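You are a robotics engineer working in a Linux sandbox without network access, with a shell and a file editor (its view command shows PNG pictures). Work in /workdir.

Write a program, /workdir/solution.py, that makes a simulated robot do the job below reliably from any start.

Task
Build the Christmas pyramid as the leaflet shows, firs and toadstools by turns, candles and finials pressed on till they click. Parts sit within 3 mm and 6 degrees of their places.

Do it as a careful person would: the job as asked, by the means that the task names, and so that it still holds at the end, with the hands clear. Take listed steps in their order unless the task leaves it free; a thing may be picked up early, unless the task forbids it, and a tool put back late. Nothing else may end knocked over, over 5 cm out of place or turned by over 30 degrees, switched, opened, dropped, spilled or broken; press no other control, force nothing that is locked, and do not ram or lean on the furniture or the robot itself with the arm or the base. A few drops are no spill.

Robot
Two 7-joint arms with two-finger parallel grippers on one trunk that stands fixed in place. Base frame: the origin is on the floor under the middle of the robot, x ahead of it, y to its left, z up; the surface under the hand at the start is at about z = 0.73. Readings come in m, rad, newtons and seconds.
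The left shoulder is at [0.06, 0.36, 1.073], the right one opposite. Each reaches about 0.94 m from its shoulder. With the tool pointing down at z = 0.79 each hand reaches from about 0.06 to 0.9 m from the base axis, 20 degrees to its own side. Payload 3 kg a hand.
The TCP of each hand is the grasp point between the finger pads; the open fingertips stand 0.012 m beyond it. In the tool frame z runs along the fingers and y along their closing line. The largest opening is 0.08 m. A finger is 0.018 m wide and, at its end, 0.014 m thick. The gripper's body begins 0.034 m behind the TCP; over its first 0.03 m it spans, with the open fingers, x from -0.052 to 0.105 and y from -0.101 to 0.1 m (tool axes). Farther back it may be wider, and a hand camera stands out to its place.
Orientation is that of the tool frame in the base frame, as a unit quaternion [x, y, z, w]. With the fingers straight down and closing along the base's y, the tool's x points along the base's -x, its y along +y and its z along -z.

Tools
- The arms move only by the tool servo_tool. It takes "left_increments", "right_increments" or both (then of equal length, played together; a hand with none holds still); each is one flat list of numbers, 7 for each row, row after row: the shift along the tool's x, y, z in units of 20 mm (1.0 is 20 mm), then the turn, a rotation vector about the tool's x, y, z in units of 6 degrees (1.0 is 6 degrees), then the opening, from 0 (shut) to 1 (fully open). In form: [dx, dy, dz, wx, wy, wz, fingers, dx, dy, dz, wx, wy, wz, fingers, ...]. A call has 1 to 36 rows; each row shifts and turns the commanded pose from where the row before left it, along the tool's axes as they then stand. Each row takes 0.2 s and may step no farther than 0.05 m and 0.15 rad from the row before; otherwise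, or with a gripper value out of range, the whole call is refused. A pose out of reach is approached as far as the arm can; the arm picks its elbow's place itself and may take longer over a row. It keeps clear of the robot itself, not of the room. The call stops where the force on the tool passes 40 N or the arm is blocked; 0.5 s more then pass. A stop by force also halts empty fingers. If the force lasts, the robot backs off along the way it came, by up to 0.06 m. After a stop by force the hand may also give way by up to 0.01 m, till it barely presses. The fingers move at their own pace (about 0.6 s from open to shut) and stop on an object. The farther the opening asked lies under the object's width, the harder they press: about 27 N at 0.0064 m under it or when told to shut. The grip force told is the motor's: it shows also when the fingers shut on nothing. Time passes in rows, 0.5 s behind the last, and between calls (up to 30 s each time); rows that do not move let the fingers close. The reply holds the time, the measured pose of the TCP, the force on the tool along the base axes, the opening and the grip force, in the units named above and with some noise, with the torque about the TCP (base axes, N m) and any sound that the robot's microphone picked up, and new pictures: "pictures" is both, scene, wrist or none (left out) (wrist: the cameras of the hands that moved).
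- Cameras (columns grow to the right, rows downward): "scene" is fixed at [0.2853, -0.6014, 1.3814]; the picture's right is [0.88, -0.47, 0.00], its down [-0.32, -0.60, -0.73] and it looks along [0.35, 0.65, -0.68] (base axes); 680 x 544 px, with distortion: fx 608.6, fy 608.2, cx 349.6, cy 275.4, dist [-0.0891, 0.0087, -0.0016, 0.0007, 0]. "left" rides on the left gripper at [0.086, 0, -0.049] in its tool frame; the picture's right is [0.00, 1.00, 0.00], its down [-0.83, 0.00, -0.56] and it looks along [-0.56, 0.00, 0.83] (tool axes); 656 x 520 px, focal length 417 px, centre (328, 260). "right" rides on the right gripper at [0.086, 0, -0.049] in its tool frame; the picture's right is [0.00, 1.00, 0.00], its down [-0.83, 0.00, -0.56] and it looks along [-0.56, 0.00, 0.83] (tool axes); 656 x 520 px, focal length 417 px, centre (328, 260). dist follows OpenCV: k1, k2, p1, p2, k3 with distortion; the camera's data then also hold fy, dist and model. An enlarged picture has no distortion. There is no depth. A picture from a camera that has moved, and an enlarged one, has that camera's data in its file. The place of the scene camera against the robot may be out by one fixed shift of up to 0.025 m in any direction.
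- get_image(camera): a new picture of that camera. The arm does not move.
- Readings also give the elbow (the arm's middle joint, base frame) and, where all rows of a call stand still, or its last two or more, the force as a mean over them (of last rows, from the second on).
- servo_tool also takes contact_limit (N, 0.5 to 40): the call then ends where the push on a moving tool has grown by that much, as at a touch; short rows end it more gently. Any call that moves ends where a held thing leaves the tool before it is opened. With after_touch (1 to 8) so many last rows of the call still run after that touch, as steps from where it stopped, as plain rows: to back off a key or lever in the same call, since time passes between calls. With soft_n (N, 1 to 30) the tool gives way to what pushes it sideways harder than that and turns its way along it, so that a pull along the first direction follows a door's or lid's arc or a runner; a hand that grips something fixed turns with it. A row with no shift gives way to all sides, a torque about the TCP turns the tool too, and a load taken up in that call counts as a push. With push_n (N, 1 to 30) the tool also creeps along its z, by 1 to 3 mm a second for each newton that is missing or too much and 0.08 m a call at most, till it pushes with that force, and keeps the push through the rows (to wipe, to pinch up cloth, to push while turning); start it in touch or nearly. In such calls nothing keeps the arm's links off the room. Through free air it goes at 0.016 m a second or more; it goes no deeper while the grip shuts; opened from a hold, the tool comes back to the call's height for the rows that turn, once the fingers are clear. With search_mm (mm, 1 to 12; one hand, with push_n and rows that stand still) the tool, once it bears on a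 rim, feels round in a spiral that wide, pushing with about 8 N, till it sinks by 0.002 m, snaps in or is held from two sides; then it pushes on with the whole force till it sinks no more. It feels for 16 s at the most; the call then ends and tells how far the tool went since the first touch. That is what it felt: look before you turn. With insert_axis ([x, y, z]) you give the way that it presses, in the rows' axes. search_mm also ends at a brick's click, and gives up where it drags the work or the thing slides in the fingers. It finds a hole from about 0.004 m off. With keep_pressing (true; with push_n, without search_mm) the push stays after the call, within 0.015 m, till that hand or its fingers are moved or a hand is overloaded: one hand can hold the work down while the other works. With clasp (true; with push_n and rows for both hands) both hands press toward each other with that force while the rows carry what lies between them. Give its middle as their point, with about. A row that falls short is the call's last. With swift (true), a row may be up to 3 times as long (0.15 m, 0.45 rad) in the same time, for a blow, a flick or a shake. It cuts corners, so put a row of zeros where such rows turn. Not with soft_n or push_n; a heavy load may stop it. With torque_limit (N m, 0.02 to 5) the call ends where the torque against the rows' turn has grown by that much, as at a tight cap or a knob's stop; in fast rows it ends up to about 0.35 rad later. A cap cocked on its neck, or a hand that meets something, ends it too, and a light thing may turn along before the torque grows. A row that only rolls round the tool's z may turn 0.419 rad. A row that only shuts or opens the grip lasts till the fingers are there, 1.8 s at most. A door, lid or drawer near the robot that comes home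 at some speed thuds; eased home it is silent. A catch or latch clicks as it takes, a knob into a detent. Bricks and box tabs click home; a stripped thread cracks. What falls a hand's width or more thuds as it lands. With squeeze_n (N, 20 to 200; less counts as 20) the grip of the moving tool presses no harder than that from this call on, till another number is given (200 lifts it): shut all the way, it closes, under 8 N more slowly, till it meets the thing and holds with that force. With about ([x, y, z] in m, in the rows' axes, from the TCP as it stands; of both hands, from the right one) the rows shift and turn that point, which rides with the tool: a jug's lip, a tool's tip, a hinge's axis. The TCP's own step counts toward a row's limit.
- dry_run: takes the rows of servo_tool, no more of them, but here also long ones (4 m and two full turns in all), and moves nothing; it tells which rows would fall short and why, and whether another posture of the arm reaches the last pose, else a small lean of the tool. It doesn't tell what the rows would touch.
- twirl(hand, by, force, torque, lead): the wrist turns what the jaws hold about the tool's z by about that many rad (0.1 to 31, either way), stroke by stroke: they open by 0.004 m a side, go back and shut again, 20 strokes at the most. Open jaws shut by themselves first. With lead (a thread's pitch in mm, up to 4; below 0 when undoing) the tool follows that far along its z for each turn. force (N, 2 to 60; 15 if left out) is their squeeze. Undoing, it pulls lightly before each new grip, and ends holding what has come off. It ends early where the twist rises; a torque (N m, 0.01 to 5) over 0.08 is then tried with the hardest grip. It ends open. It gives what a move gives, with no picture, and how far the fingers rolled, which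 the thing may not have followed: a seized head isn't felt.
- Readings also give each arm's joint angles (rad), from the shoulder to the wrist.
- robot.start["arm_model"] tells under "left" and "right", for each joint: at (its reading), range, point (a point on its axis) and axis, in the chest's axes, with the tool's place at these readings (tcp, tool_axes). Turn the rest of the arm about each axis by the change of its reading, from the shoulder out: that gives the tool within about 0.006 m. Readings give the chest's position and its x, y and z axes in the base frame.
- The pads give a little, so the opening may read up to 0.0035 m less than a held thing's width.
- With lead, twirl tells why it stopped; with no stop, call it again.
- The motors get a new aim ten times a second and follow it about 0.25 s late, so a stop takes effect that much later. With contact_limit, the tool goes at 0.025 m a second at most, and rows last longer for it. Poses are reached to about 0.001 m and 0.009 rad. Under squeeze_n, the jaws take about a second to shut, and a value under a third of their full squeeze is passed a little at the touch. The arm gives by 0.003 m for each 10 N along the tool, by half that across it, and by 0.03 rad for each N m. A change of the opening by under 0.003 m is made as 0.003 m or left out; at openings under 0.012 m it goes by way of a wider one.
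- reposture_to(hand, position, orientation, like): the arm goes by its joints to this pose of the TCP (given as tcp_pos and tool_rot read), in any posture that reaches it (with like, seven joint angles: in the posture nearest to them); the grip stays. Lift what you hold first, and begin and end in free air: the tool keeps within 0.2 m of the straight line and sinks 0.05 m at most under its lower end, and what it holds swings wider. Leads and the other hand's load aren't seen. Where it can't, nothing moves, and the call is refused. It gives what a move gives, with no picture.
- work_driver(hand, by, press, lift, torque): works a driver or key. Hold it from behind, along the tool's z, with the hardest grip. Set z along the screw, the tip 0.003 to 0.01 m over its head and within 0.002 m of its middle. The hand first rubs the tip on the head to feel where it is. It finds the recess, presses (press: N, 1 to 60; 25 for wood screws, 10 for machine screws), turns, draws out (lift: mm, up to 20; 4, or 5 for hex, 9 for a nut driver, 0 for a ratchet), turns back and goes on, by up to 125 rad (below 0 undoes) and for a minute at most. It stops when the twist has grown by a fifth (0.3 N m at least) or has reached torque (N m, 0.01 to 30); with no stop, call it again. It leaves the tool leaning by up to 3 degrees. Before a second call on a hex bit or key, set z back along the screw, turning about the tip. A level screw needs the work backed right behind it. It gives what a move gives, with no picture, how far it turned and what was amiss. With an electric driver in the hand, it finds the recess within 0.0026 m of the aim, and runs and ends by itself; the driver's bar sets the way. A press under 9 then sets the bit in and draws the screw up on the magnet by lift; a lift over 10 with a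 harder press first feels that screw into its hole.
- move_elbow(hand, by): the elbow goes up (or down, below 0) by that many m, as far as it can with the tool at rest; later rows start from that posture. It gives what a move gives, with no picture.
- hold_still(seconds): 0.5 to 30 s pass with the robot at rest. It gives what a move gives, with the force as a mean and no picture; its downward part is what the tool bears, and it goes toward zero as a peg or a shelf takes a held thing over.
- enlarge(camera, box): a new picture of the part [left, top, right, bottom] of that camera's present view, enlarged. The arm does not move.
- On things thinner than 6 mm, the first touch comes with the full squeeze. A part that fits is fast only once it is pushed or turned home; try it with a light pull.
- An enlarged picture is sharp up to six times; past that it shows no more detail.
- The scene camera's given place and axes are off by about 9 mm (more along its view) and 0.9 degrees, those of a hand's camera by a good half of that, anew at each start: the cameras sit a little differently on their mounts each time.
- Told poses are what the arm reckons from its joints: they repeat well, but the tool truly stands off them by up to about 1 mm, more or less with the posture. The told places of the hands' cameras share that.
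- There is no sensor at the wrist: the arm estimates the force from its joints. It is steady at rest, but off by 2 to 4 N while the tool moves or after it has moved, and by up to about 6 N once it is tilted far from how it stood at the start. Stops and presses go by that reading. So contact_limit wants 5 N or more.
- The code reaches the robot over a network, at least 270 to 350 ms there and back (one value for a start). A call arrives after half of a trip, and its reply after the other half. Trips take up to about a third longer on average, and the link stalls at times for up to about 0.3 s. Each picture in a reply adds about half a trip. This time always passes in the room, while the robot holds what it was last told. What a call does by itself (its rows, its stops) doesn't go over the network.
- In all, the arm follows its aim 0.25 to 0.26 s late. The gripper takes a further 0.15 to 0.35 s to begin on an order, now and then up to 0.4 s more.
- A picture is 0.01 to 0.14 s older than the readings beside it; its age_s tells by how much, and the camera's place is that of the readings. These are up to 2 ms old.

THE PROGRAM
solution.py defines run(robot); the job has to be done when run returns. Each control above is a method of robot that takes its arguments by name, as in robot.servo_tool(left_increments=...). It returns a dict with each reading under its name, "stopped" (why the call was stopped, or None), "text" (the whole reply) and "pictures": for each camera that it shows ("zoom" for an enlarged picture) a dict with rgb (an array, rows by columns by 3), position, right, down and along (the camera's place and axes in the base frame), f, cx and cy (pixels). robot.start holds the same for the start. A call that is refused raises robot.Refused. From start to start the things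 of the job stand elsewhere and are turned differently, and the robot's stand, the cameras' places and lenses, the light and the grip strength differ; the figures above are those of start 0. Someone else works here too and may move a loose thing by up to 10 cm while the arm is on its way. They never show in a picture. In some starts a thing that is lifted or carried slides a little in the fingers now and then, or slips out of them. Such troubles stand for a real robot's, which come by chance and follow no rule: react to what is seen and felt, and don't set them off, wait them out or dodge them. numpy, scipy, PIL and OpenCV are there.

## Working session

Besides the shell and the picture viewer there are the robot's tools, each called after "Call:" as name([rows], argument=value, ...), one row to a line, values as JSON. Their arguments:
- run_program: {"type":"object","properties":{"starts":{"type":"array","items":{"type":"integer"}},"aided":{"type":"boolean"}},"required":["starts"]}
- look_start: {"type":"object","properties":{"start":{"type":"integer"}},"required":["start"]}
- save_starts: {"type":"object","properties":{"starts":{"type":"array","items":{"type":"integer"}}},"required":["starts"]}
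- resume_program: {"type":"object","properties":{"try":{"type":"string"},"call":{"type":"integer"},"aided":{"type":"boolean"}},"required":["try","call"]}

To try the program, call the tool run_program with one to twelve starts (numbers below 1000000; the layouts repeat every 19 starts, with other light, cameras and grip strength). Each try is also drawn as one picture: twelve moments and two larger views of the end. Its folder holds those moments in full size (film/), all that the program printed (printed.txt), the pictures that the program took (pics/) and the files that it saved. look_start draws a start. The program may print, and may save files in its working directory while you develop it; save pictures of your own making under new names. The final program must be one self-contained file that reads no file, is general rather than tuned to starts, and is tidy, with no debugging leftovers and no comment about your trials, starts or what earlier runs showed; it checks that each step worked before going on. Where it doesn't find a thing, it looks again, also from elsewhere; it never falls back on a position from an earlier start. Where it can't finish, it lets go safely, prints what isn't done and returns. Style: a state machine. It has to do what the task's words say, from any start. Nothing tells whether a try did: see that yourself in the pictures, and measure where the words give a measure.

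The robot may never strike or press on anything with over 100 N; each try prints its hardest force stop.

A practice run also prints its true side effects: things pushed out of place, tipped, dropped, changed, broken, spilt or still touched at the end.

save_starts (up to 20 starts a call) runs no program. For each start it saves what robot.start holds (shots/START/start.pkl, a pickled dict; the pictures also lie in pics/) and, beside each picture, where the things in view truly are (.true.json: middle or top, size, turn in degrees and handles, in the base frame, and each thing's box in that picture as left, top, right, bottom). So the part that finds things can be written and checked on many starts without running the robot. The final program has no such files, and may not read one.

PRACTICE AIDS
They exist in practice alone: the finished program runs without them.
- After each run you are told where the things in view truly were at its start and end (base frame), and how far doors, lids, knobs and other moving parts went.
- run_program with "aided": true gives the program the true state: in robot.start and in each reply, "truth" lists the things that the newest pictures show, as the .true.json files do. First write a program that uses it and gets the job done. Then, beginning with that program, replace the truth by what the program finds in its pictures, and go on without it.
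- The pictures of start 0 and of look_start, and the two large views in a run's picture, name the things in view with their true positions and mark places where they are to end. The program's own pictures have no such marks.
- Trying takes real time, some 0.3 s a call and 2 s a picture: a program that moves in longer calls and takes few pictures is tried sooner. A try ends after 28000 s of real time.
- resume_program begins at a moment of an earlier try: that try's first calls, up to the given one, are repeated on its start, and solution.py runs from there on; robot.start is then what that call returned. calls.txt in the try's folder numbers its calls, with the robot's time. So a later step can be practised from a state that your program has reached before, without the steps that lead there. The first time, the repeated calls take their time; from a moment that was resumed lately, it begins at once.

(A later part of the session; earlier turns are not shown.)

```bash
cd /workdir && cat src/f_plan.py
```

```text
# ------------------------------------------------------------------ planning

FINGER_ROOM, LETTING_GO, TRAVEL_GAP = 6 * MM, 4 * MM, 16 * MM
BEAM_ROLL = 30 * DEG  # a beam that leans on something is taken by two opposite edges


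class Grasp:
    """The tool's pose in a part's frame, and the part's width between the pads. Only firm ones serve for building."""

    def __init__(self, tool, width, cost=0.0, firm=True):
        self.tool, self.width, self.cost, self.firm = tool, width, cost, firm


@functools.lru_cache(maxsize=None)
def grasps(kind):
    """All the ways to hold a kind, but for the turn about its axis."""
    found = []

    def add(point, rot, width, cost, firm=True):
        tool = pose(np.multiply(point, MM) - rot[:, 2] * 3 * MM, rot)
        blind = kind.turned and angle_between(UP, inverse(tool @ LENS)[:3, 3]) > 38 * DEG
        found.append(Grasp(tool, width, cost + 2 * blind, firm))

    leans = [(0, False)] + list(itertools.product(np.arange(15, 140, 15) * DEG, (False, True)))
    for (rank, (height, width)), (lean, camera_up) in itertools.product(enumerate(kind.grips), leans):
        rot, cost, height = tool_frame(0, lean, camera_up), 0.4 * rank + 0.5 * lean ** 2, height / MM
        if kind is FOOT:
            for k in range(12 * (lean < 40 * DEG)):
                add(UP * (height + 4 * math.sin(lean)), tool_frame(k * 15 * DEG, lean, camera_up), width, cost)
        elif kind is BEAM:
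            for along in (-60, -45, -30, 0, 30) * int(lean < 50 * DEG):
                over = UP * (5 + 4 * math.sin(lean))
                add(over + (along, 0, height), rot, width, cost)
                for rolled in (turn((-BEAM_ROLL, 0, 0)), turn((BEAM_ROLL, 0, 0))):
                    add(rolled @ over + (along, 0, height), rolled @ rot, width + 2.3 * MM, cost + 2, False)
        else:
            add((0, 0, height), rot, width, cost)
            for out in (3, 5.5) * int(lean > 20 * DEG and kind is not VANE):
                add((-out, 0, height), rot, width, cost + 0.1 * out)
    if kind is FINIAL:
        for out in (0, 3, 5.5):
            add((-out, 0, 11.5), np.array([[0, 0, 1.0], [1, 0, 0], [0, 1, 0]]), 23 * MM, 2, False)
    return [grasp for grasp in found if hand_gap(grasp.tool[None], grasp.width + 2 * FINGER_ROOM, kind.balls) > -0.5 * MM]


@functools.lru_cache(maxsize=None)
def cages(kind):
    """The ways to reach over a lying part with the open fingers, their tips just under its top."""
    width = kind.grips[-1][1]
    rots = [tool_frame(0, lean * DEG, camera_up) for lean in (75, 90, 105) for camera_up in (False, True)]
    return [Grasp(pose(kind.middle - rot[:, 2] * (width / 2 - depth * MM + 12 * MM), rot), width, (8 - depth) / 3)
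            for rot in rots for depth in (8, 6.5, 5, 3.5)]


class Way:
    """How a hand holds a part at one place: the tool's pose, and its posture when it hovers over that by rise."""

    def __init__(self, hand, grasp, tool, room, rise, joints, cost):
        self.hand, self.grasp, self.tool, self.rise, self.joints, self.cost = hand, grasp, tool, rise, joints, cost
        self.opening = grasp.width + 2 * room


class Goal:
    """A pose to bring a part to: a slot of the pyramid, or else a free spot, on which it comes to lie at rest."""

    def __init__(self, at, slot=None, cost=0.0, rest=None):
        self.pose, self.slot, self.cost, self.rest = at, slot, cost, at if rest is None else rest


class Carry:
    """A thing, how it is picked up, and how it is set down at a goal.

    With twist the turntable is turned by that angle instead, and with shove the thing is pushed by that step.
    """

    def __init__(self, thing, pick, goal, place, later=0.0, twist=0.0, shove=None):
        self.thing, self.pick, self.goal, self.place, self.twist, self.shove = thing, pick, goal, place, twist, shove
        self.cost = pick.cost + place.cost + goal.cost + later + thing.failures[pick.hand, pick.grasp]


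def cheapest(options):
    return min(filter(None, options), key=lambda option: option.cost, default=None)


class Planner:
    """Works out how the hands can take things and get about in the scene."""

    def __init__(self, scene, hands):
        self.scene, self.hands = scene, hands

    def hand_room(self, tools, opening, balls):
        """The least gap between the hand at each pose and the ground or the balls."""
        return np.minimum(self.scene.ground.gap(carried(tools, hand_corners(opening))), hand_gap(tools, opening, balls))

    def room(self, sets, balls):
        return np.minimum(self.scene.ground.gap(sets), ball_gap(sets, balls))

    def ways(self, hand, thing, at, room, before):
        """The best way for each grasp of the thing at that pose, with that room beside each pad.

        before gives the grasps to try, each with the posture from which the arm comes.
        """
        kind, balls, chain, choice = thing.kind, self.scene.balls(thing), hand.chain, list(before)
        if norm(at[:3, 3] - chain.points[0]) > 1.03 or not choice:
            return {}
        spins = np.array([0, math.pi])
        if kind.turned:
            tilt = angle_between(UP, at[:3, 2])
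            at = pose(at[:3, 3], turn(UP * math.atan2(at[1, 2], at[0, 2])) @ turn((0, tilt, 0)))
            spins = np.arange(0, 360, 15 if tilt < 0.5 else 5) * DEG
        which = np.repeat(np.arange(len(choice)), len(spins))
        widths, costs = np.array([(grasp.width, grasp.cost) for grasp in choice])[which].T
        tools = at @ spun(np.resize(spins, len(which)), np.array([grasp.tool for grasp in choice])[which])
        keep = np.flatnonzero((tools[:, 2, 2] < 0.05) & (np.abs(tools[:, 2, 1]) < (0.8 if kind is BEAM else 0.4)))
        own = carried(at, kind.balls)
        rises = np.maximum(np.max(own[:, 2] + own[:, 3]) + 35 * MM - tools[:, 2, 3], max(kind.plug + 25 * MM, 50 * MM))
        gaps = np.full(len(tools), 0.1)
        for share in (0, 0.25, 0.5, 0.75, 1):
            for width in np.unique(widths[keep]):
                same = keep[widths[keep] == width]
                raised = shifted(tools[same], np.outer(rises[same] * share, UP))
                gaps[same] = np.minimum(gaps[same], self.hand_room(raised, width + 2 * room, balls) - 4 * MM * share)
            keep = keep[gaps[keep] > 0]
        if not len(keep):
            return {}
        low, reached = chain.solve(tools[keep])
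        keep, low = keep[reached], low[reached]
        if not len(keep):
            return {}
        high, reached = chain.solve(shifted(tools[keep], np.outer(rises[keep], UP)), low)
        reached &= np.minimum(self.room(chain.links(low), balls), self.room(chain.links(high), balls)) > 5 * MM
        total = (costs[keep] / 2 + np.maximum(chain.strain(low)[0], chain.strain(high)[0])
                 + 2 * np.maximum(1 - gaps[keep] / (7 * MM), 0) ** 2 + 3 * tools[keep, 2, 1] ** 2
                 + 0.06 * norm(high - np.array(list(before.values()))[which[keep]]))
        for width in np.unique(widths[keep]):
            tight = self.scene.ground.gap(carried(tools[keep], hand_corners(width + 2 * room + 5 * MM))) < -1 * MM
            bumped = sum(hand_gap(tools[keep], width + 2 * room, bump) < 0 for bump in thing.bumps)
            total += (widths[keep] == width) * (1.5 * tight + 2 * bumped)
        return {choice[which[k]]: Way(hand, choice[which[k]], tools[k], room, rises[k], high[i], total[i])
                for i in np.argsort(-total) for k in [keep[i]] if reached[i]}

    def picks(self, hand, thing, at=None, choice=None):
        """The ways to pick the thing up, with less room beside the pads where there is no other. Held, it has one."""
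        if hand.load is thing and at is None:
            grasp = Grasp(inverse(hand.grasp), hand.opening, firm=hand.trust > 0)
            return {grasp: Way(hand, grasp, hand.tool, 0, 0, hand.joints, 0)}
        if at is None and any(other.load for other in self.hands):
            return {}
        at, before = thing.pose if at is None else at, dict.fromkeys(choice or grasps(thing.kind), hand.joints)
        ways = {}
        for penalty, room in enumerate((FINGER_ROOM, FINGER_ROOM / 2, FINGER_ROOM / 4)):
            if all(way.cost > penalty + 0.5 or not grasp.firm for grasp, way in ways.items()):
                for grasp, way in self.ways(hand, thing, at, room, before).items():
                    way.cost += penalty
                    ways[grasp] = cheapest([way, ways.get(grasp)])
        return ways

    def places(self, hand, thing, goal, picks):
        loose = [other.balls for other in self.scene.others(thing) if not other.slot and other.kind is not FOOT]
        if any(ball_gap(carried(goal.pose, thing.kind.balls)[None], balls) < -3 * MM for balls in loose):
            return {}
        before = {grasp: way.joints for grasp, way in picks.items() if grasp.firm or not goal.slot}
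        return self.ways(hand, thing, goal.pose, LETTING_GO, before)

    def direct(self, picks, goals):
        """The best way to take one of the things to one of the goals in one grasp."""
        return cheapest(Carry(thing, ways[grasp], goal, place) for (hand, thing), ways in picks.items() for goal in goals
                        for grasp, place in self.places(hand, thing, goal, ways).items())

    def relay(self, thing, picks, goals):
        """The best way to set the thing down on a free spot from which one more grasp takes it to a goal."""
        kind, found, ends = thing.kind, [], {hand: {} for hand in self.hands}
        for hand, goal in itertools.product(self.hands, goals):
            firm = {grasp: hand.joints for grasp in grasps(kind) if grasp.firm}
            for grasp, way in self.ways(hand, thing, goal.pose, LETTING_GO, firm).items():
                ends[hand][grasp] = cheapest([way, ends[hand].get(grasp)])
        rests, headings = [resting(kind, 0)] * (kind in (FIR, TOADSTOOL, CANDLE, FINIAL, VANE)), np.arange(8) * 45 * DEG
        for tilt, _ in kind.rests[1:3 if kind is TURNTABLE else 2] if kind is not VANE else ():
            rests += list(spun(headings, resting(kind, tilt)))
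        if kind is BEAM:
            rests += list(spun(headings, resting(kind, 0, roll=BEAM_ROLL)))
        for spot, rest in itertools.product(self.free_spots(thing), rests):
            rolls = kind not in (FIR, TOADSTOOL) and rest[2, 2] < 0.9
            at = shifted(rest, spot)
            goal = Goal(at, None, norm(spot - thing.heart) + 2 * rolls, levelled(at, spot[2]) if kind is BEAM else at)
            firsts = [(picks[hand, thing][grasp], way) for hand in self.hands
                      for grasp, way in self.places(hand, thing, goal, picks[hand, thing]).items()]
            seconds = [way.cost + ends[hand][grasp].cost for hand in self.hands if firsts and ends[hand]
                       for grasp, way in self.ways(hand, thing, goal.rest, FINGER_ROOM,
                                                   dict.fromkeys(ends[hand], hand.joints)).items()]
            found += [Carry(thing, pick, goal, place, min(seconds, default=20) - 1) for pick, place in firsts]
        return cheapest(found)

    def shoving(self, thing, goals):
        """The best way to push a lying thing clear of what it lies beside, between the open fingers; or None."""
        ground, balls, found = self.scene.ground, self.scene.balls(thing), []
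        if thing.upright or not thing.kind.turned:
            return None
        ways = [way for hand in self.hands for room in (LETTING_GO, LETTING_GO / 2) for way in
                self.ways(hand, thing, thing.pose, room, dict.fromkeys(cages(thing.kind), hand.joints)).values()
                if abs(way.tool[2, 1]) < 0.1]
        for way in ways:
            way.cost += 3 * (1 + way.tool[2, 2]) + 0.4 * (way.opening < way.grasp.width + 1.5 * LETTING_GO)
            way.cost += thing.kind in (FIR, TOADSTOOL)
        for step in np.outer((-22, -12, 12, 22), unit(np.cross(UP, thing.pose[:3, 2]))) * MM:
            at, track = shifted(thing.pose, step), thing.heart + np.outer((0, 1, 1.6), step)
            inland = ground.read(ground.inland, track)
            if (np.ptp(ground.read(ground.points[..., 2], track)) > 0 or inland[-1] < min(20 * MM, inland[0])
                    or ball_gap(carried(at, thing.kind.balls)[None], balls) < 0):
                continue
            picks = {(hand, thing): self.picks(hand, thing, at) for hand in self.hands}
            after, strokes = self.direct(picks, goals), np.outer((0.3, 0.6, 1, 1.3), step)
            found += [Carry(thing, way, Goal(at), way, after.cost if after else 8, shove=step) for way in ways
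                      if any(picks.values())
                      and self.hand_room(shifted(np.tile(way.tool, (4, 1, 1)), strokes), way.opening, balls).min() > 0]
        return cheapest(found)

    def twisting(self, angle):
        """How to turn the turntable by its rod, or None."""
        turntable, found = self.scene.placed(TURNTABLE)[0], []
        for hand in self.hands:
            for way in self.picks(hand, turntable, choice=grasps(TURNTABLE)[:1] + grasps(TURNTABLE)[1:3]).values():
                for twist in (angle, angle - math.copysign(2 * math.pi, angle)):
                    joints, balls = way.joints, self.scene.balls(turntable)
                    for tool in twist_path(way.tool, turntable, twist):
                        joints, reached = hand.chain.solve(tool, joints)
                        if not reached or self.hand_room(tool[None], way.opening, balls) < 3 * MM:
                            break
                    else:
                        found.append(Carry(turntable, way, Goal(None, cost=0.1 * abs(twist)), way, twist=twist))
        return cheapest(found)

    def tamping(self, thing):
        """How to press on the top of a built part with shut fingers, or None."""
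        top, taps = UP * thing.shape.corners[:, 2].max(), []
        for lean, camera_up in itertools.product((0, 15, 75, 90), (False, True)):
            rot = tool_frame(0, lean * DEG, camera_up)
            touching = (0, 0, 12) if lean < 45 else (-8.75 if camera_up else 8.75, 0, 3)
            taps.append(Grasp(pose(top - rot @ touching * MM, rot), 0, 1.5 * (lean % 90 > 0)))
        return cheapest(Carry(thing, way, Goal(thing.pose, thing.slot), way) for hand in self.hands
                        for way in self.ways(hand, thing, thing.pose, 0, dict.fromkeys(taps, hand.joints)).values())

    def next_move(self, kind):
        """The carry that best brings a part of that kind on toward its place, or None."""
        def goals():
            return [Goal(slot.pose, slot) for slot in self.scene.slots(kind)]

        picks = {(hand, thing): self.picks(hand, thing) for hand in self.hands for thing in self.scene.loose(kind)}
        best, ends = self.direct(picks, goals()), goals()
        if kind in (FIR, TOADSTOOL) and (not best or best.cost > 2):
            for angle in np.array([1, -1, 2, -2, 3, -3, 4]) * 45 * DEG:
                self.scene.twist(angle)
                after, ends = self.direct(picks, goals()), ends + goals()
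                self.scene.twist(-angle)
                if after and (not best or after.cost + (0.2 if best.twist else 1) < best.cost):
                    twist = self.twisting(angle)
                    if twist:
                        best, twist.cost = twist, after.cost
        if (not best or best.cost > 4) and not any(hand.load for hand in self.hands):
            best = cheapest([best] + [self.shoving(thing, ends) for thing in self.scene.loose(kind)])
        if not best or best.cost > 4.5 or best.shove is not None:
            movable = [thing for thing in self.scene.loose(kind) if any(picks[hand, thing] for hand in self.hands)]
            best = cheapest([best] + [self.relay(thing, picks, ends) for thing in movable[:2]])
        return best

    def rescue(self):
        """How to set a part that may roll off its board down on a safe spot, or None."""
        goals = [Goal(shifted(slot.pose, UP * (SHOULDER + BEAM_HEIGHT) * MM)) for slot in self.scene.slots(PILLAR)]
        return cheapest(self.relay(thing, {(hand, thing): self.picks(hand, thing) for hand in self.hands}, goals)
                        for thing in self.scene.brinking() if sum(thing.failures.values()) < 1.5)

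    def foot_move(self):
        """How to bring the foot to a clear spot of the bare table in easy reach of both arms; None if it may stay."""
        ground, foot = self.scene.ground, self.scene.loose(FOOT)[0]
        spots = ground.spots(10 * MM, foot.pose[:3, 3], 0.2)
        spots = spots[(ground.flat(spots) > 0.104) & (ground.read(ground.inland, spots) > 0.112) & (spots[:, 2] == TABLE_TOP)]
        room = self.elbow_room(spots, foot) - 0.096
        spots, room = spots[room > 8 * MM], room[room > 8 * MM]
        left, right = (norm(spots[:, :2] - hand.chain.points[0, :2]) for hand in self.hands)
        spot = spots[np.argmin(0.4 * left + 0.6 * right + 1.5 * np.maximum(0.04 - room, 0))] if len(spots) else foot.pose[:3, 3]
        goal = Goal(pose(spot) @ spin(-10 * DEG))
        distance, angle = apart(foot.pose, matched(foot.pose, goal.pose, False))
        if distance > 15 * MM or angle > 20 * DEG or any(hand.load for hand in self.hands):
            return self.direct({(hand, foot): self.picks(hand, foot) for hand in self.hands}, [goal])
        return None

    def elbow_room(self, spots, thing):
        """How far the spots are from all other things, seen from above."""
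        balls = self.scene.balls(thing)
        return np.array([np.min(norm(balls[:, :2] - spot[:2]) - balls[:, 3], initial=1) for spot in spots])

    def free_spots(self, thing, count=4):
        """Level spots, apart from each other, with room for the thing and a hand."""
        ground, size, chosen = self.scene.ground, min(thing.kind.size, 0.087), []
        spots = ground.spots(15 * MM)
        spots = spots[(ground.flat(spots) > min(size + 12 * MM, 0.07)) & (ground.read(ground.inland, spots) > size + 35 * MM)
                      & (spots[:, 0] < 0.9)]
        room = self.elbow_room(spots, thing) - size
        worth = (np.minimum(room, 0.08) + 0.6 * np.minimum(ground.read(ground.inland, spots), 0.1)
                 + 5 * np.minimum(ground.flat(spots) - size - 12 * MM, 0) - 0.25 * norm(spots[:, :2] - (0.3, thing.heart[1] / 2)))
        for k in np.argsort(-worth):
            if room[k] > 20 * MM and len(chosen) < count and all(norm(spots[k] - spot) > 0.11 for spot in chosen):
                chosen.append(spots[k])
        return chosen

    def viewpoint(self, hand, point, bearing, tilt, distance):
        """A clear posture from which the camera looks at the point, as near as can be to the given view; or None."""
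        changes = sorted(itertools.product((0, 1, -1, 2, -2), (0, 1, 2, 3, 4.5), (0, 1, 2, 3)), key=lambda c: sum(map(abs, c)))
        rots = [tool_frame(bearing + a * 15 * DEG, tilt + b * 10 * DEG) for a, b, _ in changes]
        joints, reached = hand.chain.solve([pose(point - rot @ (LENS[:3, 2] * (distance + 0.04 * c) + LENS[:3, 3]), rot)
                                            for rot, (_, _, c) in zip(rots, changes)])
        reached &= self.clearances(hand, joints, self.obstacles(hand))[1] > 25 * MM
        return joints[np.argmax(reached)] if reached.any() else None

    def obstacles(self, hand):
        return np.vstack([self.scene.balls(hand.load)] + [other.balls() for other in self.hands if other is not hand])

    def clearances(self, hand, joints, balls):
        """For rows of joint angles: the tool's poses, and the least gap of the arm, the hand and its load."""
        tools = hand.chain.forward(joints)[0]
        gaps = np.minimum(self.hand_room(tools, hand.opening, balls), self.room(hand.chain.links(joints), balls))
        if hand.load:
            gaps = np.minimum(gaps, self.room(carried(tools @ hand.grasp, hand.load.kind.balls), balls))
        return tools, gaps

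    def passable(self, hand, a, b, balls, ends, end_gaps, widening):
        """Whether the arm can go straight from posture to posture. Near the route's ends, smaller gaps will do."""
        count = 3 + int(np.abs(b - a) @ (0.7, 0.7, 0.4, 0.5, 0.3, 0.3, 0.13) / 0.02)
        shares = np.linspace(0, 1, count)[:, None]
        points = hand.chain.forward(a + (b - a) * shares)[0][:, :3, 3]
        line = points[0] + (points[-1] - points[0]) * shares
        if points[:, 2].min() < line[:, 2].min() - 0.035 or norm(points - line).max() > 0.15:
            return False
        for part in np.array_split(np.arange(count), 1 + count // 10):
            gaps = self.clearances(hand, a + (b - a) * shares[part], balls)[1]
            eased = end_gaps - 2 * MM + widening * norm(points[part, None] - ends)
            if np.any(gaps < np.minimum(TRAVEL_GAP, eased.min(1))):
                return False
        return True

    def route(self, hand, goal, barred=(), widening=0.12):
        """The postures through which the arm gets to the goal posture, or None. None of barred may be the first."""
        balls, nodes = self.obstacles(hand), np.array([hand.joints, goal])
        tools, end_gaps = self.clearances(hand, nodes, balls)
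        end_gaps[1] = max(end_gaps[1], 2 * MM)
        seeds = [hand.joints + (goal - hand.joints) * share for share in (0, 1, 0.25, 0.5, 0.75)]
        middles = hand.chain.forward(seeds)[0]
        middles[2:, :3, 3] = [blend(*tools, share)[:3, 3] for share in (0.25, 0.5, 0.75)]
        lifts = [(0, 0, 0.04), (0, 0, 0.09), (0, 0, 0.15), (-0.03, 0, 0.22), (-0.12, 0, 0.12), (-0.12, 0, 0.28)]
        backs = [shifted(middles[:2] @ pose(-UP * back), UP * lift) for back, lift in ((0.04, 0.02), (0.08, 0.08))]
        nodes = np.vstack([nodes, hand.chain.solve(np.vstack([shifted(middles, lift) for lift in lifts] + backs),
                                                   seeds * len(lifts) + seeds[:2] * len(backs))[0]])
        points = hand.chain.forward(nodes)[0][:, :3, 3]
        costs = 0.5 + np.abs(nodes[:, None] - nodes).max(2) + 2 * norm(points[:, None] - points)
        costs[:, 2:][:, self.clearances(hand, nodes[2:], balls)[1] < min(TRAVEL_GAP, end_gaps.min() - 2 * MM)] = np.inf
        costs[0, [k for k, node in enumerate(nodes) if any(np.allclose(node, bar) for bar in barred)]] = np.inf
        open_edges = set()
        for _ in range(150):
            lengths, before = dijkstra(costs, indices=0, return_predecessors=True)
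            if np.isinf(lengths[1]):
                break
            path = [1]
            while path[0]:
                path.insert(0, before[path[0]])
            for edge in zip(path, path[1:]):
                if edge not in open_edges and not self.passable(hand, *nodes[list(edge)], balls, points[:2], end_gaps, widening):
                    costs[edge] = np.inf
                    break
                open_edges.add(edge)
            else:
                return nodes[path[1:]]
        return self.route(hand, goal, barred, 0.02) if widening > 0.02 else None


def twist_path(tool, turntable, angle):
    """The tool's poses as it turns the turntable."""
    axis = pose(turntable.pose[:3, 3])
    return axis @ spun(np.linspace(0, angle, 2 + int(abs(angle) / 0.3))[1:], inverse(axis) @ tool)
```

```bash
cd /workdir && cat src/g_hand.py src/e_arm.py && cat dev/lib.py dev/hook.py && ls runs | tail -30
```

```text
# ------------------------------------------------------------------ driving a hand

class Trouble(Exception):
    """A step did not work out; the message says what was seen or felt."""


class Hand:
    """One arm with its gripper and camera.

    load is the thing that it holds, and grasp its pose in the tool. trust tells after how many more
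    troubles the load is set down to be taken afresh.
    """

    def __init__(self, robot, name):
        self.robot, self.name = robot, name
        self.side = 1 if name == "left" else -1
        self.chain = Chain(robot.start, name)
        self.mount, self.cast, self.bias, self.offset = np.eye(4), None, np.zeros(3), np.zeros(3)
        self.load, self.grasp, self.width, self.trust, self.clicked = None, None, 0.0, 0, False
        self.read(robot.start)
        self.jaws = self.opening

    def read(self, reply, aim=None):
        """Takes in a reply. Poses are kept as the camera's data have them, which differ from the TCP's by offset."""
        key = self.name + "_"
        told = pose(reply[key + "tcp_pos"], Rotation.from_quat(reply[key + "tool_rot"]).as_matrix())
        self.joints, self.opening = np.array(reply[key + "joint angles"]), reply[key + "opening"]
        self.force, self.stopped = np.array(reply[key + "force"]), reply.get("stopped")
        self.clicked |= bool(re.search("heard:.*(snap|click)", reply["text"]))
        picture = (reply.get("pictures") or {}).get(self.name)
        self.view = picture and self.develop(picture, self.opening)
        lag = np.eye(4) if aim is None or self.stopped else inverse(shifted(told, self.offset)) @ aim
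        if self.view:
            self.offset = self.view.tool[:3, 3] - told[:3, 3]
        self.tool = shifted(told, self.offset)
        distance, angle = apart(np.eye(4), lag)
        self.aim = blend(self.tool, self.tool @ lag, 1 / max(1, distance / (2 * MM), angle / (0.7 * DEG)))

    @property
    def holding(self):
        return self.opening > 0.45 * self.width

    def look(self):
        """A picture with the hand at rest."""
        if not self.view:
            self.glide((self.aim, MM), picture=True)
        return self.view

    def glance(self):
        """A quick picture of what lies beyond the hand and its load."""
        view = self.develop(self.robot.get_image(camera=self.name)["pictures"][self.name], self.opening)
        if self.load:
            view.screens.append(Body(self.load.shape, view.tool @ self.grasp))
        return view

    def develop(self, picture, opening):
        return View(picture, opening, self.mount, self.cast, self.bias)

    def glide(self, *legs, picture=False, **options):
        """Moves the tool along straight legs, each given as its end and the length of its rows."""
        poses = [self.aim]
        for end, pace in legs:
            distance, angle = apart(poses[-1], end)
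            count = max(1, math.ceil(max(distance / pace, angle / min(0.12, pace * 10)) - 0.01))
            poses += [blend(poses[-1], end, (k + 1) / count) for k in range(count)]
        steps = [inverse(a) @ b for a, b in zip(poses, poses[1:])]
        rows = [[*(step[:3, 3] / 0.02), *(rotvec(step[:3, :3]) / (6 * DEG)), min(1.0, self.jaws / 0.08)] for step in steps]
        for first in range(0, len(rows), 36):
            last = min(first + 36, len(rows))
            options[self.name + "_increments"] = np.ravel(rows[first:last]).tolist()
            options["pictures"] = "wrist" if picture and last == len(rows) else "none"
            self.read(self.robot.servo_tool(**options), poses[last])
            if self.stopped:
                break

    def feel(self, push):
        """Feels round on a rim till the load sinks in, and then pushes it straight down with that force."""
        rows = {self.name + "_increments": [0] * 6 + [self.jaws / 0.08]}
        self.read(self.robot.servo_tool(**rows, push_n=push, search_mm=3, insert_axis=(-self.aim[2, :3]).tolist(),
                                        pictures="none"))

    def set_jaws(self, opening, picture=False):
        self.jaws = opening
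        self.glide((self.aim, MM), picture=picture)

    def swing(self, joints):
        """Moves straight from posture to posture."""
        tool = self.chain.forward(joints)[0][0]
        reply = self.robot.reposture_to(hand=self.name, position=tool[:3, 3].tolist(), like=joints.tolist(),
                                        orientation=Rotation.from_matrix(tool[:3, :3]).as_quat().tolist())
        self.read(reply, shifted(tool, self.offset))

    def balls(self):
        """Balls round the arm and the hand, for the other arm to keep clear of."""
        hand = np.array([(0, y, -0.07, 0.07) for y in (-0.07, 0, 0.07)] + [(0, 0, 0, 0.07), (0.08, 0, -0.06, 0.04)])
        return np.vstack([self.chain.links(self.joints)[0], carried(self.tool, hand)])


# ------------------------------------------------------------------ the arms' geometry

class Chain:
    """The joints of one arm."""

    EASY = np.array([0.0, 0.3, 0.0, 1.9, 0.0, 1.2, -0.8])

    def __init__(self, start, hand):
        model = start["arm_model"][hand]
        chest = pose(start["chest position"], Rotation.from_matrix(np.array(start["chest axes"]).T).as_matrix())
        self.zero = np.array(model["at"])
        self.low, self.high = (np.array(model["range"]) + (0.14, -0.14)).T
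        self.low[3] = 0.72
        self.points = apply(chest, model["point"])
        self.axes = unit(model["axis"]) @ chest[:3, :3].T
        self.cross = np.array([np.cross(np.eye(3), axis) for axis in self.axes])
        self.tool = chest @ pose(model["tcp"], Rotation.from_matrix(np.array(model["tool_axes"]).T).as_matrix())
        self.samples = np.random.default_rng(0).uniform((-1.2, -0.6, -0.7, 0.9, -1.9, -0.4, -3.5),
                                                        (1.2, 1.3, 0.7, 2.7, 1.9, 2.4, 1.9), (12000, 7))
        tools = self.forward(self.samples)[0]
        self.samples = self.samples[(np.abs(tools[:, 2, 3] - 0.92) < 0.25) & (tools[:, 0, 3] > 0.25)]
        self.features = self.describe(self.forward(self.samples)[0])

    @staticmethod
    def describe(tools):
        return np.hstack([tools[:, :3, 3] * 4, tools[:, :3, 0], tools[:, :3, 2]]).astype(np.float32)

    def forward(self, joints):
        """For rows of joint angles: the tool's poses, and a point and the direction of each joint's axis."""
        joints = np.atleast_2d(joints)
        moved = np.tile(np.eye(4), (len(joints), 1, 1))
        points, axes = np.empty((2, len(joints), 7, 3))
        for i, cross in enumerate(self.cross):
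            rot = moved[:, :3, :3]
            points[:, i], axes[:, i] = rot @ self.points[i] + moved[:, :3, 3], rot @ self.axes[i]
            angle = (joints[:, i] - self.zero[i])[:, None, None]
            moved[:, :3, :3] = rot @ (np.eye(3) + np.sin(angle) * cross + (1 - np.cos(angle)) * (cross @ cross))
            moved[:, :3, 3] = points[:, i] - moved[:, :3, :3] @ self.points[i]
        return moved @ self.tool, points, axes

    def solve(self, targets, seeds=None):
        """Joint angles for the tool's poses, and which were reached. From seeds, the joints move least."""
        targets = np.reshape(targets, (-1, 4, 4))
        if seeds is None:
            nearness = self.describe(targets) @ self.features.T - np.sum(self.features ** 2, 1) / 2
            joints, easing = self.samples[np.argmax(nearness, 1)], np.r_[np.full(14, 0.3), np.zeros(8)]
        else:
            joints, easing = np.array(np.broadcast_to(seeds, (len(targets), 7))), np.zeros(12)
        for ease in easing:
            tools, points, axes = self.forward(joints)
            error = np.hstack([targets[:, :3, 3] - tools[:, :3, 3],
                               np.cross(tools[:, :3, :3], targets[:, :3, :3], axis=1).sum(2) * 0.15])
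            across = np.concatenate([np.cross(axes, tools[:, None, :3, 3] - points), axes * 0.3], 2)
            free = np.where((joints <= self.low) | (joints >= self.high), 0.05, 1.0)[:, :, None]
            jacobian = np.swapaxes(across, 1, 2)
            drift = -ease * self.strain(joints)[1][:, :, None]
            step = drift + across * free @ np.linalg.solve(jacobian @ (across * free) + np.eye(6) * 1e-4,
                                                           error[:, :, None] - jacobian @ drift)
            step = step[:, :, 0] / np.maximum(1, np.abs(step).max(1) / 0.4)
            joints = np.clip(joints + step, self.low, self.high)
        return joints, norm(error) < 0.3 * MM

    def strain(self, joints):
        """How awkward postures are, and the slope of that."""
        weights = np.array([0.1, 0, 0.5, 0, 0.1, 0, 0.02])
        under, over = np.maximum(self.low + 0.35 - joints, 0), np.maximum(joints - self.high + 0.35, 0)
        cost = np.sum(weights * (joints - self.EASY) ** 2 / 2 + 4 * (under ** 2 + over ** 2) / 2, -1)
        return cost, weights * (joints - self.EASY) + 4 * (over - under)

    def links(self, joints):
        """Balls round the forearm from the elbow on, round the shell on its side, and round the wrist."""
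        tools, points, axes = self.forward(joints)
        elbow, wrist, head = points[:, 3], points[:, 5], tools[:, :3, 3] - tools[:, :3, 2] * 0.205
        line = [elbow + (wrist - elbow) * share for share in np.linspace(0, 1, 7)]
        inward = axes[:, 4] * np.sign(self.axes[4] @ (self.points[3] - self.points[5]))
        shell = [wrist + inward * back - axes[:, 5] * out for back, out in ((0, 0.078), (0.07, 0.072), (0.14, 0.06))]
        middles = np.stack(line + shell + [(wrist + head) / 2, head], 1)
        radii = np.array([0.08] * 7 + [0.066, 0.06, 0.055, 0.07, 0.07])
        return np.dstack([middles, np.broadcast_to(radii, middles.shape[:2])])


def hand_boxes(opening):
    """The +y half of a hand as rounded boxes in the tool's frame, with room to spare: middles, halves, radii."""
    o = opening / 2 / MM
    rows = np.array([(-7, 7, o + 2, o + 12, -5, 10, 3), (-8, 8, o + 5, o + 18, -14, -5, 3.5),
                     (-9, 9, o + 10, o + 24, -34, -14, 4), (-27, 27, -1, 97, -100, -39, 8),
                     (-40, 40, -1, 92, -160, -105, 10), (-51, 0, -1, 17, -80, -44, 4),
                     (40, 75, -1, 1, -82, -66, 12), (83, 91, -1, 5, -62, -54, 18)]) * MM
    low, high = rows[:, 0:6:2], rows[:, 1:6:2]
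    return (low + high) / 2, (high - low) / 2, rows[:, 6]


def hand_gap(tools, opening, balls, first_box=0):
    """For each of the tool's poses, the least gap between the hand and the balls."""
    gap = np.full(len(tools), 0.1)
    if len(tools) and len(balls):
        low, high = tools[:, :3, 3].min(0) - 0.2, tools[:, :3, 3].max(0) + 0.2
        balls = balls[np.all((balls[:, :3] > low) & (balls[:, :3] < high), 1)].astype(np.float32)
        local = (balls[:, :3] - tools[:, None, :3, 3].astype(np.float32)) @ tools[:, :3, :3].astype(np.float32)
        x, y, z = local[..., 0], np.abs(local[..., 1]), local[..., 2]
        for middle, half, radius in list(zip(*(part.astype(np.float32) for part in hand_boxes(opening))))[first_box:]:
            squares = sum(np.maximum(np.abs(v - m) - h, 0) ** 2 for v, m, h in zip((x, y, z), middle, half))
            gap = np.minimum(gap, np.min(np.sqrt(squares) - balls[:, 3], 1, initial=1) - radius)
    return gap


def hand_corners(opening):
    """Balls at the corners of the hand's boxes and along the fingertips' outer edges, in the tool's frame."""
    middles, halves, radii = hand_boxes(opening)
    signs = np.array(list(itertools.product((-1, 1), repeat=3)))
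    half = np.column_stack([(middles[:, None] + halves[:, None] * signs).reshape(-1, 3), np.repeat(radii, 8)])
    half = np.vstack([half, np.array([(x, opening / 2 / MM + 13, 10, 3) for x in (-7, -2.3, 2.3, 7)]) * MM])
    return np.vstack([half, half * (1, -1, 1, 1)])


def carried(poses, balls):
    """The balls as they stand at each of the poses."""
    middles = balls[:, :3] @ np.swapaxes(poses[..., :3, :3], -1, -2) + poses[..., None, :3, 3]
    return np.concatenate([middles, np.broadcast_to(balls[:, 3:], middles.shape[:-1] + (1,))], -1)


def ball_gap(sets, balls):
    """For each set of balls, its least gap to the other balls."""
    gap = np.full(len(sets), 0.1)
    if sets.size and len(balls):
        reach = sets[..., 3].max() + balls[:, 3].max() + 0.03
        low, high = sets[..., :3].min((0, 1)) - reach, sets[..., :3].max((0, 1)) + reach
        balls = balls[np.all((balls[:, :3] > low) & (balls[:, :3] < high), 1)]
        squares = np.sum(sets[..., :3] ** 2, -1)[..., None] + np.sum(balls[:, :3] ** 2, 1) - 2 * sets[..., :3] @ balls[:, :3].T
        gap = np.min(np.sqrt(np.maximum(squares, 0)) - balls[:, 3] - sets[..., 3:], (1, 2), initial=0.1)
    return gap


def tool_frame(bearing, tilt, camera_up=False):
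    """The fingers lean by tilt from straight down toward the bearing; the camera is behind them, or else ahead."""
    way = heading(bearing)
    z = math.sin(tilt) * way - math.cos(tilt) * UP
    x = (math.cos(tilt) * way + math.sin(tilt) * UP) * (1 if camera_up else -1)
    return np.column_stack([x, np.cross(z, x), z])
import pickle,sys,time,glob,zlib,types
for _f in ('a_geom','b_parts','c_fit','d_find','e_arm','f_plan','g_hand','h_job'): exec(open(f'/workdir/src/{_f}.py').read())
np.set_printoptions(precision=1,suppress=True,linewidth=170)
def load(f): return pickle.load(open(f,'rb'))
KN={'pyramid foot':FOOT,'pyramid turntable':TURNTABLE,'little fir':FIR,'toadstool':TOADSTOOL,'cross beam':BEAM,'turned pillar':PILLAR,'vane wheel':VANE,'red finial':FINIAL,'pyramid candle':CANDLE}
def RV(run,n,mount=None,cast=None):
    d=load('/workdir/runs/%s/v%03d.pkl'%(run,n)); pic=dict(d['pic']); pic['rgb']=cv2.imdecode(pic['rgb'],1)
    v=View(pic,d['opening'],d['mount'] if mount is None else mount,d['cast'] if cast is None else cast,d.get('bias',np.zeros(3))); v.truth=d['truth']; v.n=n; v.call=d['call']; v.mount=d['mount']; return v
def draw(view,bodies,others=(),sc=1,col=(0,255,255)):
    im=cv2.resize(view.rgb[:,:,::-1],None,fx=sc,fy=sc,interpolation=cv2.INTER_CUBIC).copy()
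    for b in bodies:
        l,n,_=visible_edges(b,view,list(bodies)+list(others),most=500)
        for u in (view.project(apply(b.pose,l))+.5)*sc-.5:
            x,y=int(round(u[0])),int(round(u[1]))
            if 0<=x<im.shape[1] and 0<=y<im.shape[0]: im[y,x]=col
    return im
def tile(ims,cols,f='/workdir/view/a.png',sc=1):
    ims=[cv2.resize(i,None,fx=sc,fy=sc,interpolation=cv2.INTER_AREA) for i in ims]; ims+=[ims[0]*0]*(-len(ims)%cols)
    cv2.imwrite(f,np.vstack([np.hstack(ims[i:i+cols]) for i in range(0,len(ims),cols)]))
PAL=np.array([(0,0,0),(0,0,255),(0,255,0),(80,200,255),(20,70,140),(255,255,255),(200,90,60),(70,110,70)],np.float32)
def classes(v): return np.uint8(v.colours@PAL)
def scene_of(run,snapfile):
    S=load(glob.glob('/workdir/runs/%s/%s*.pkl'%(run,snapfile))[0]); sc=Scene(Ground.__new__(Ground)); sc.ground.__dict__=pickle.loads(zlib.decompress(load('/workdir/runs/%s/ground.pkl'%run)))
    K={k.name:k for k in Scene.KINDS}; sc.things=[Thing(K[n],p) for n,p,_,_ in S['things']]; sc.built=[sc.things[i] for i in S['built']]
    for t,(_,_,_,sl) in zip(sc.things,S['things']): t.slot=sl and Slot(sc.things[sl[0]],sl[1]/MM,sl[2])
    for t,p in zip(sc.things,S.get('potted',())): t.shape=t.kind.potted if p else t.shape
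    sc.rings=[Thing(RING,p) for p in S.get('rings',())]
    for t in sc.things: t.pose=pose(t.pose[:3,3],turn(rotvec(t.pose[:3,:3])))
    sc.ground.offboard=cv2.distanceTransform(1-sc.ground.boards,cv2.DIST_L2,5)*Ground.CELL
    return sc,S
def raw(run):
    if not run.startswith('00'): return [[load('runs/%s/v%03d.pkl'%(run,n)) for n in r] for r in(range(3,8),range(8,13))]
    return [[load(f'runs/{run}/{h}{k}.pkl') for k in range(5)] for h in HANDS]
def pic(d):
    p=dict(d['pic'])
    if np.ndim(p['rgb'])<3: p['rgb']=cv2.imdecode(p['rgb'],1)
    return p
def survey(run):
    import os
    R=raw(run); T=list({(t['name'],*t['centre']):t for h in R for d in h for t in d['truth'] if t['name'] in KN}.values()); tf=[t for t in T if 'foot' in t['name']][0]; cal=[]; f='/tmp/cal_%s.pkl'%run
    if os.path.exists(f): cal=load(f)
    else:
        for h in R:
            vs=[View(pic(d),d['opening']) for d in h[:2]]; b=Body(FOOT.shape,pose((*tf['centre'][:2],.73))@spin(tf['yaw']*DEG)); seat_by_fingers(vs); M,q=seat_by_foot(vs,b); cal.append((M,b.pose[:3,3],vs[0].cast))
        pickle.dump(cal,open(f,'wb'))
    mid=np.mean([c[1] for c in cal],0)
    return [View(pic(d),d['opening'],M,c,mid-p) for h,(M,p,c) in zip(R,cal) for d in h],T
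def crop(v,p,bodies=(),r=28,sc=5):
    u=v.project(np.array(p))
    if not v.inside(u,r): return None
    im=draw(v,list(bodies),sc=sc); x,y=(u*sc).astype(int); return im[y-r*sc:y+r*sc,x-r*sc:x+r*sc]
def ceil_overlay(im,v,g,sc=1):
    for lvl,col in((.735,(255,200,0)),(.745,(255,0,255))):
        m=np.uint8(g.ceiling>lvl); e=m-cv2.erode(m,np.ones((3,3))); P=g.points[e>0].copy(); P[:,2]=g.ceiling[e>0]
        for u in v.project(P)*sc:
            if np.abs(u).max()<5000: cv2.circle(im,(int(u[0]),int(u[1])),1,col,-1)
    return im
def hands_of(sc,S,start):
    H=[Hand(types.SimpleNamespace(start=load('/workdir/shots/%d/start.pkl'%(start%19))),h) for h in HANDS]
    for h,(j,m,c,g,l,w,jw) in zip(H,S['hands']):
        h.joints=j; h.tool=h.aim=h.chain.forward(j)[0][0]; h.grasp=g; h.load=None if l is None else sc.things[l]; h.opening=w if h.load else jw; h.trust=3
    return H,Planner(sc,H)
def terr(t,truth):
    c=apply(t.pose,t.kind.middle); tt=[x for x in truth if KN.get(x['name']) is t.kind]
    if not tt: return ''
    x=min(tt,key=lambda x:norm(c-x['centre'])); return 'err %s tilt %.0f/%d'%((c-x['centre'])*1e3,angle_between(UP,t.pose[:3,2])/DEG,x['tilt'])


# ---- development hooks (not part of the final program)
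import pickle, time, os, zlib, traceback
LOG=open('log.txt','w'); NV=[0]; TRUTH={}; JOB=[None]
np.set_printoptions(precision=1,suppress=True,linewidth=200)
def log(*a): print(*a,file=LOG,flush=True)
class Spy:
    def __init__(s,r): s.r=r; s.start=r.start; s.Refused=r.Refused; s.n=0; s.t=0; s.truth=r.start.get('truth')
    def __getattr__(s,name):
        f=getattr(s.r,name)
        def g(**k):
            try: r=f(**k)
            except s.Refused as e: s.n+=1; log('   REFUSED',name,e); raise
            s.n+=1; s.t=r.get('t',s.t)
            if r.get('truth'): s.truth=r['truth']
            h=k.get('hand') or ('left' if 'left_increments' in k else 'right')
            if name=='servo_tool':
                extra=[l for l in r['text'].split('\n') if not l.startswith(('t:','left','right','chest','truth','stopped'))]
                log('   #%d servo %s rows %d lim %s -> z %.1f F %s open %.1f'%(s.n,h[0],len(k[h+'_increments'])//7,k.get('contact_limit') or k.get('push_n') and 'FEEL',r[h+'_tcp_pos'][2]*1e3-730,r[h+'_force'],r[h+'_opening']*1e3),(r.get('stopped') or '')[:160 if k.get('push_n') else 75],extra or '')
            elif name=='reposture_to': log('   #%d swing %s'%(s.n,h[0]),np.array(r[h+'_tcp_pos'])*1e3,'qerr %.2f'%np.abs(np.array(k['like'])-r[h+'_joint angles']).max(),'open %.1f'%(r[h+'_opening']*1e3),r.get('stopped') or '')
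            return r
        return g
_vinit=View.__init__
def vinit(self,picture,opening,mount=np.eye(4),cast=None,bias=np.zeros(3)):
    _vinit(self,picture,opening,mount,cast,bias); NV[0]+=1; self.n=NV[0]; j=JOB[0]
    if j:
        pic=dict(picture); pic['rgb']=cv2.imencode('.png',np.asarray(picture['rgb']),[cv2.IMWRITE_PNG_COMPRESSION,1])[1]
        pickle.dump(dict(pic=pic,opening=opening,mount=mount,cast=cast,bias=bias,truth=j.robot.truth,call=j.robot.n),open('v%03d.pkl'%self.n,'wb'))
View.__init__=vinit
KN={'pyramid foot':FOOT,'pyramid turntable':TURNTABLE,'little fir':FIR,'toadstool':TOADSTOOL,'cross beam':BEAM,'turned pillar':PILLAR,'vane wheel':VANE,'red finial':FINIAL,'pyramid candle':CANDLE}
def err(t):
    c=apply(t.pose,t.kind.middle); tt=[x for x in JOB[0].robot.truth or () if KN.get(x['name']) is t.kind]
    if not tt: return ''
    x=min(tt,key=lambda x:norm(c-x['centre'])); return 'err %s tilt %.0f/%d z0 %.0f'%((c-x['centre'])*1e3,angle_between(UP,t.pose[:3,2])/DEG,x['tilt'],x['foot_top_z'][0]*1e3-730)
def snap(j):
    sc=j.scene
    return dict(things=[(t.kind.name,t.pose,t in sc.built,t.slot and (sc.things.index(t.slot.holder),t.slot.point,t.slot.number)) for t in sc.things],built=[sc.things.index(t) for t in sc.built],potted=[t.shape is t.kind.potted for t in sc.things],rings=[r.pose for r in sc.rings],fast=[t.fast for t in sc.things],
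        bias=[h.bias for h in j.hands],hands=[(h.joints,h.mount,h.cast,h.grasp,h.load and h.load in sc.things and sc.things.index(h.load),h.width,h.jaws) for h in j.hands],middle=j.middle,hand=j.hands.index(j.hand),view=NV[0],call=j.robot.n)
def wrap_state(name):
    f=getattr(Job,name)
    def g(self):
        t0=time.process_time(); log('%s t=%.0f call %d view %d'%(name.upper(),self.robot.t,self.robot.n,NV[0]))
        if self.scene and self.scene.things: pickle.dump(snap(self),open('s%03d_%s.pkl'%(self.robot.n,name),'wb'))
        known=list(self.scene.things) if self.scene else []
        try: r=f(self)
        except Trouble as e: log('  TROUBLE',e); raise
        if name in('search','review','inspect'): log('    forgot',[t.kind.name for t in known if t not in self.scene.things],'missing',[k.name for k in self.scene.missing()])
        if name=='survey': g_=self.scene.ground; pickle.dump(zlib.compress(pickle.dumps(g_.__dict__)),open('ground.pkl','wb'))
        if name in('survey','search','review','inspect'):
            for t in self.scene.things:
              if name=='survey' or t not in known or t.score<0.6: log('    ',t.kind.name,'%.2f'%t.score,t.pose[:3,3]*1e3,'axis',t.pose[:3,2]*10,err(t))
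        if name=='choose' and self.carry and r in(self.approach,self.convey):
            c=self.carry; log('  plan',c.thing.kind.name,c.pick.hand.name,'cost %.1f'%c.cost,'twist %.0f'%(c.twist/DEG),'slot' if c.goal.slot else 'spot' if c.shove is None else 'SHOVE %s'%(c.shove*1e3),'tilts %.0f/%.0f'%(angle_between(-UP,c.pick.tool[:3,2])/DEG,angle_between(-UP,c.place.tool[:3,2])/DEG),'up' if c.place.tool[2,0]>0 else 'low','at',c.pick.grasp.tool[:3,3]*1e3,'open %.0f'%(c.pick.opening*1e3))
        if name in('approach','check'): log('  ',self.carry.thing.kind.name,err(self.carry.thing))
        if name=='check' and self.carry.goal.slot: t=self.carry.thing; log('   off slot',(t.pose[:3,3]-self.carry.goal.slot.pose[:3,3])*1e3)
        if time.process_time()-t0>2: log('   cpu %.1f'%(time.process_time()-t0))
        return r
    g.__name__=name; setattr(Job,name,g)
for _n in 'orient survey review search choose approach lower shove grip twist lift convey aim insert press tamp release check recover inspect give_up finish'.split():
    if hasattr(Job,_n): wrap_state(_n)
_refit=refit
def refit(thing,view,*a,**k):
    p0=thing.pose; q=_refit(thing,view,*a,**k); d=inverse(view.tool)@thing.pose@inverse(p0)@view.tool
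    log('    refit v%d q %.2f'%(view.n,q),d[:3,3]*1e3,rotvec(d[:3,:3])/DEG,err(thing)); return q
_sight=Scene.sight
def sight(self,view):
    QS.clear(); p0=self.built[0].pose; r=_sight(self,view); f=self.built[0]
    log('    sight v%d %s q %.2f'%(view.n,r,max(QS)),(f.pose[:3,3]-p0[:3,3])*1e3,err(f),*['tt lean %s yaw %.0f'%(t.pose[:2,2]*178,yaw_of(t.pose)/DEG) for t in self.placed(TURNTABLE)]); return r
Scene.sight=sight
QS=[]; _fp=Scene.fit_pyramid
def fp(self,*a): r=_fp(self,*a); QS.append(r[0]); return r
Scene.fit_pyramid=fp
_confirm=Search.confirm
def confirm(self,start,rough=False,**k):
    t=_confirm(self,start,rough,**k)
    if not rough: log('    confirm %s v%s score %.2f moved'%(t.kind.name,[v.n for v in self.views],t.score),(t.heart-start.heart)*1e3,'potted'*(t.shape is t.kind.potted))
    return t
Search.confirm=confirm
_observe=Job.observe
def observe(self):
    _observe(self); h=self.hand
    if self.carry.goal.slot: log('    lag',(h.aim-h.tool)[:3,3]*1e3,'off',(h.tool@h.grasp-self.wanted(0)@h.grasp)[:3,3]*1e3)
Job.observe=observe
_height=Job.height
def height(self): h=_height(self); log('    height %.1f'%(h*1e3)); return h
Job.height=height
def run(robot):
    j=Job(Spy(robot)); JOB[0]=j; t0=time.time()
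    if RESUME:
        j.scene=Scene(Ground.__new__(Ground)); j.scene.ground.__dict__=pickle.loads(zlib.decompress(RESUME['ground'])); j.planner=Planner(j.scene,j.hands); S=RESUME['snap']
        K={k.name:k for k in Scene.KINDS}; j.scene.things=[Thing(K[n],p) for n,p,_,_ in S['things']]; j.scene.built=[j.scene.things[i] for i in S['built']]
        for t,(_,_,_,sl) in zip(j.scene.things,S['things']): t.slot=sl and Slot(j.scene.things[sl[0]],sl[1]/MM,sl[2])
        for h,(_,m,c,g,l,w,jw) in zip(j.hands,S['hands']): h.mount,h.cast,h.grasp,h.width,h.jaws,h.view=m,c,g,w,jw,None; h.load=None if l is None else j.scene.things[l]
        for h,b in zip(j.hands,S.get('bias',())): h.bias=b
        for t,p in zip(j.scene.things,S.get('potted',())): t.shape=t.kind.potted if p else t.shape
        for k,t in enumerate(j.scene.things): t.score=1; t.fast=S['fast'][k] if 'fast' in S else t.fast or t in j.scene.built; t.pose=pose(t.pose[:3,3],turn(rotvec(t.pose[:3,:3])))
        j.scene.ground.offboard=cv2.distanceTransform(1-j.scene.ground.boards,cv2.DIST_L2,5)*Ground.CELL
        j.scene.rings=[Thing(RING,p) for p in S.get('rings',())]
        j.middle=S['middle']; j.hand=j.hands[S['hand']]; j.orient=j.choose
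    if STOP_AFTER:
        ch=j.choose
        def choose():
            return None if len(j.scene.built)>=STOP_AFTER else ch()
        j.choose=choose
        if RESUME: j.orient=choose
    try: j.run()
    except Exception: log(traceback.format_exc()); print(traceback.format_exc()[-700:])
    print('sim %.0f real %.0f cpu %.0f calls %d views %d '%(j.robot.t,time.time()-t0,time.process_time(),j.robot.n,NV[0]))
020_start102
020_start103
020_start104
020_start105
021_start101
021_start104
022_start196
022_start199
022_start202
022_start203
022_start204
022_start205
022_start206
022_start207
022_start208
022_start209
022_start210
022_start211
023_start196
023_start199
023_start202
023_start203
023_start209
023_start210
024_start212
024_start213
024_start214
024_start216
024_start217
024_start219
```

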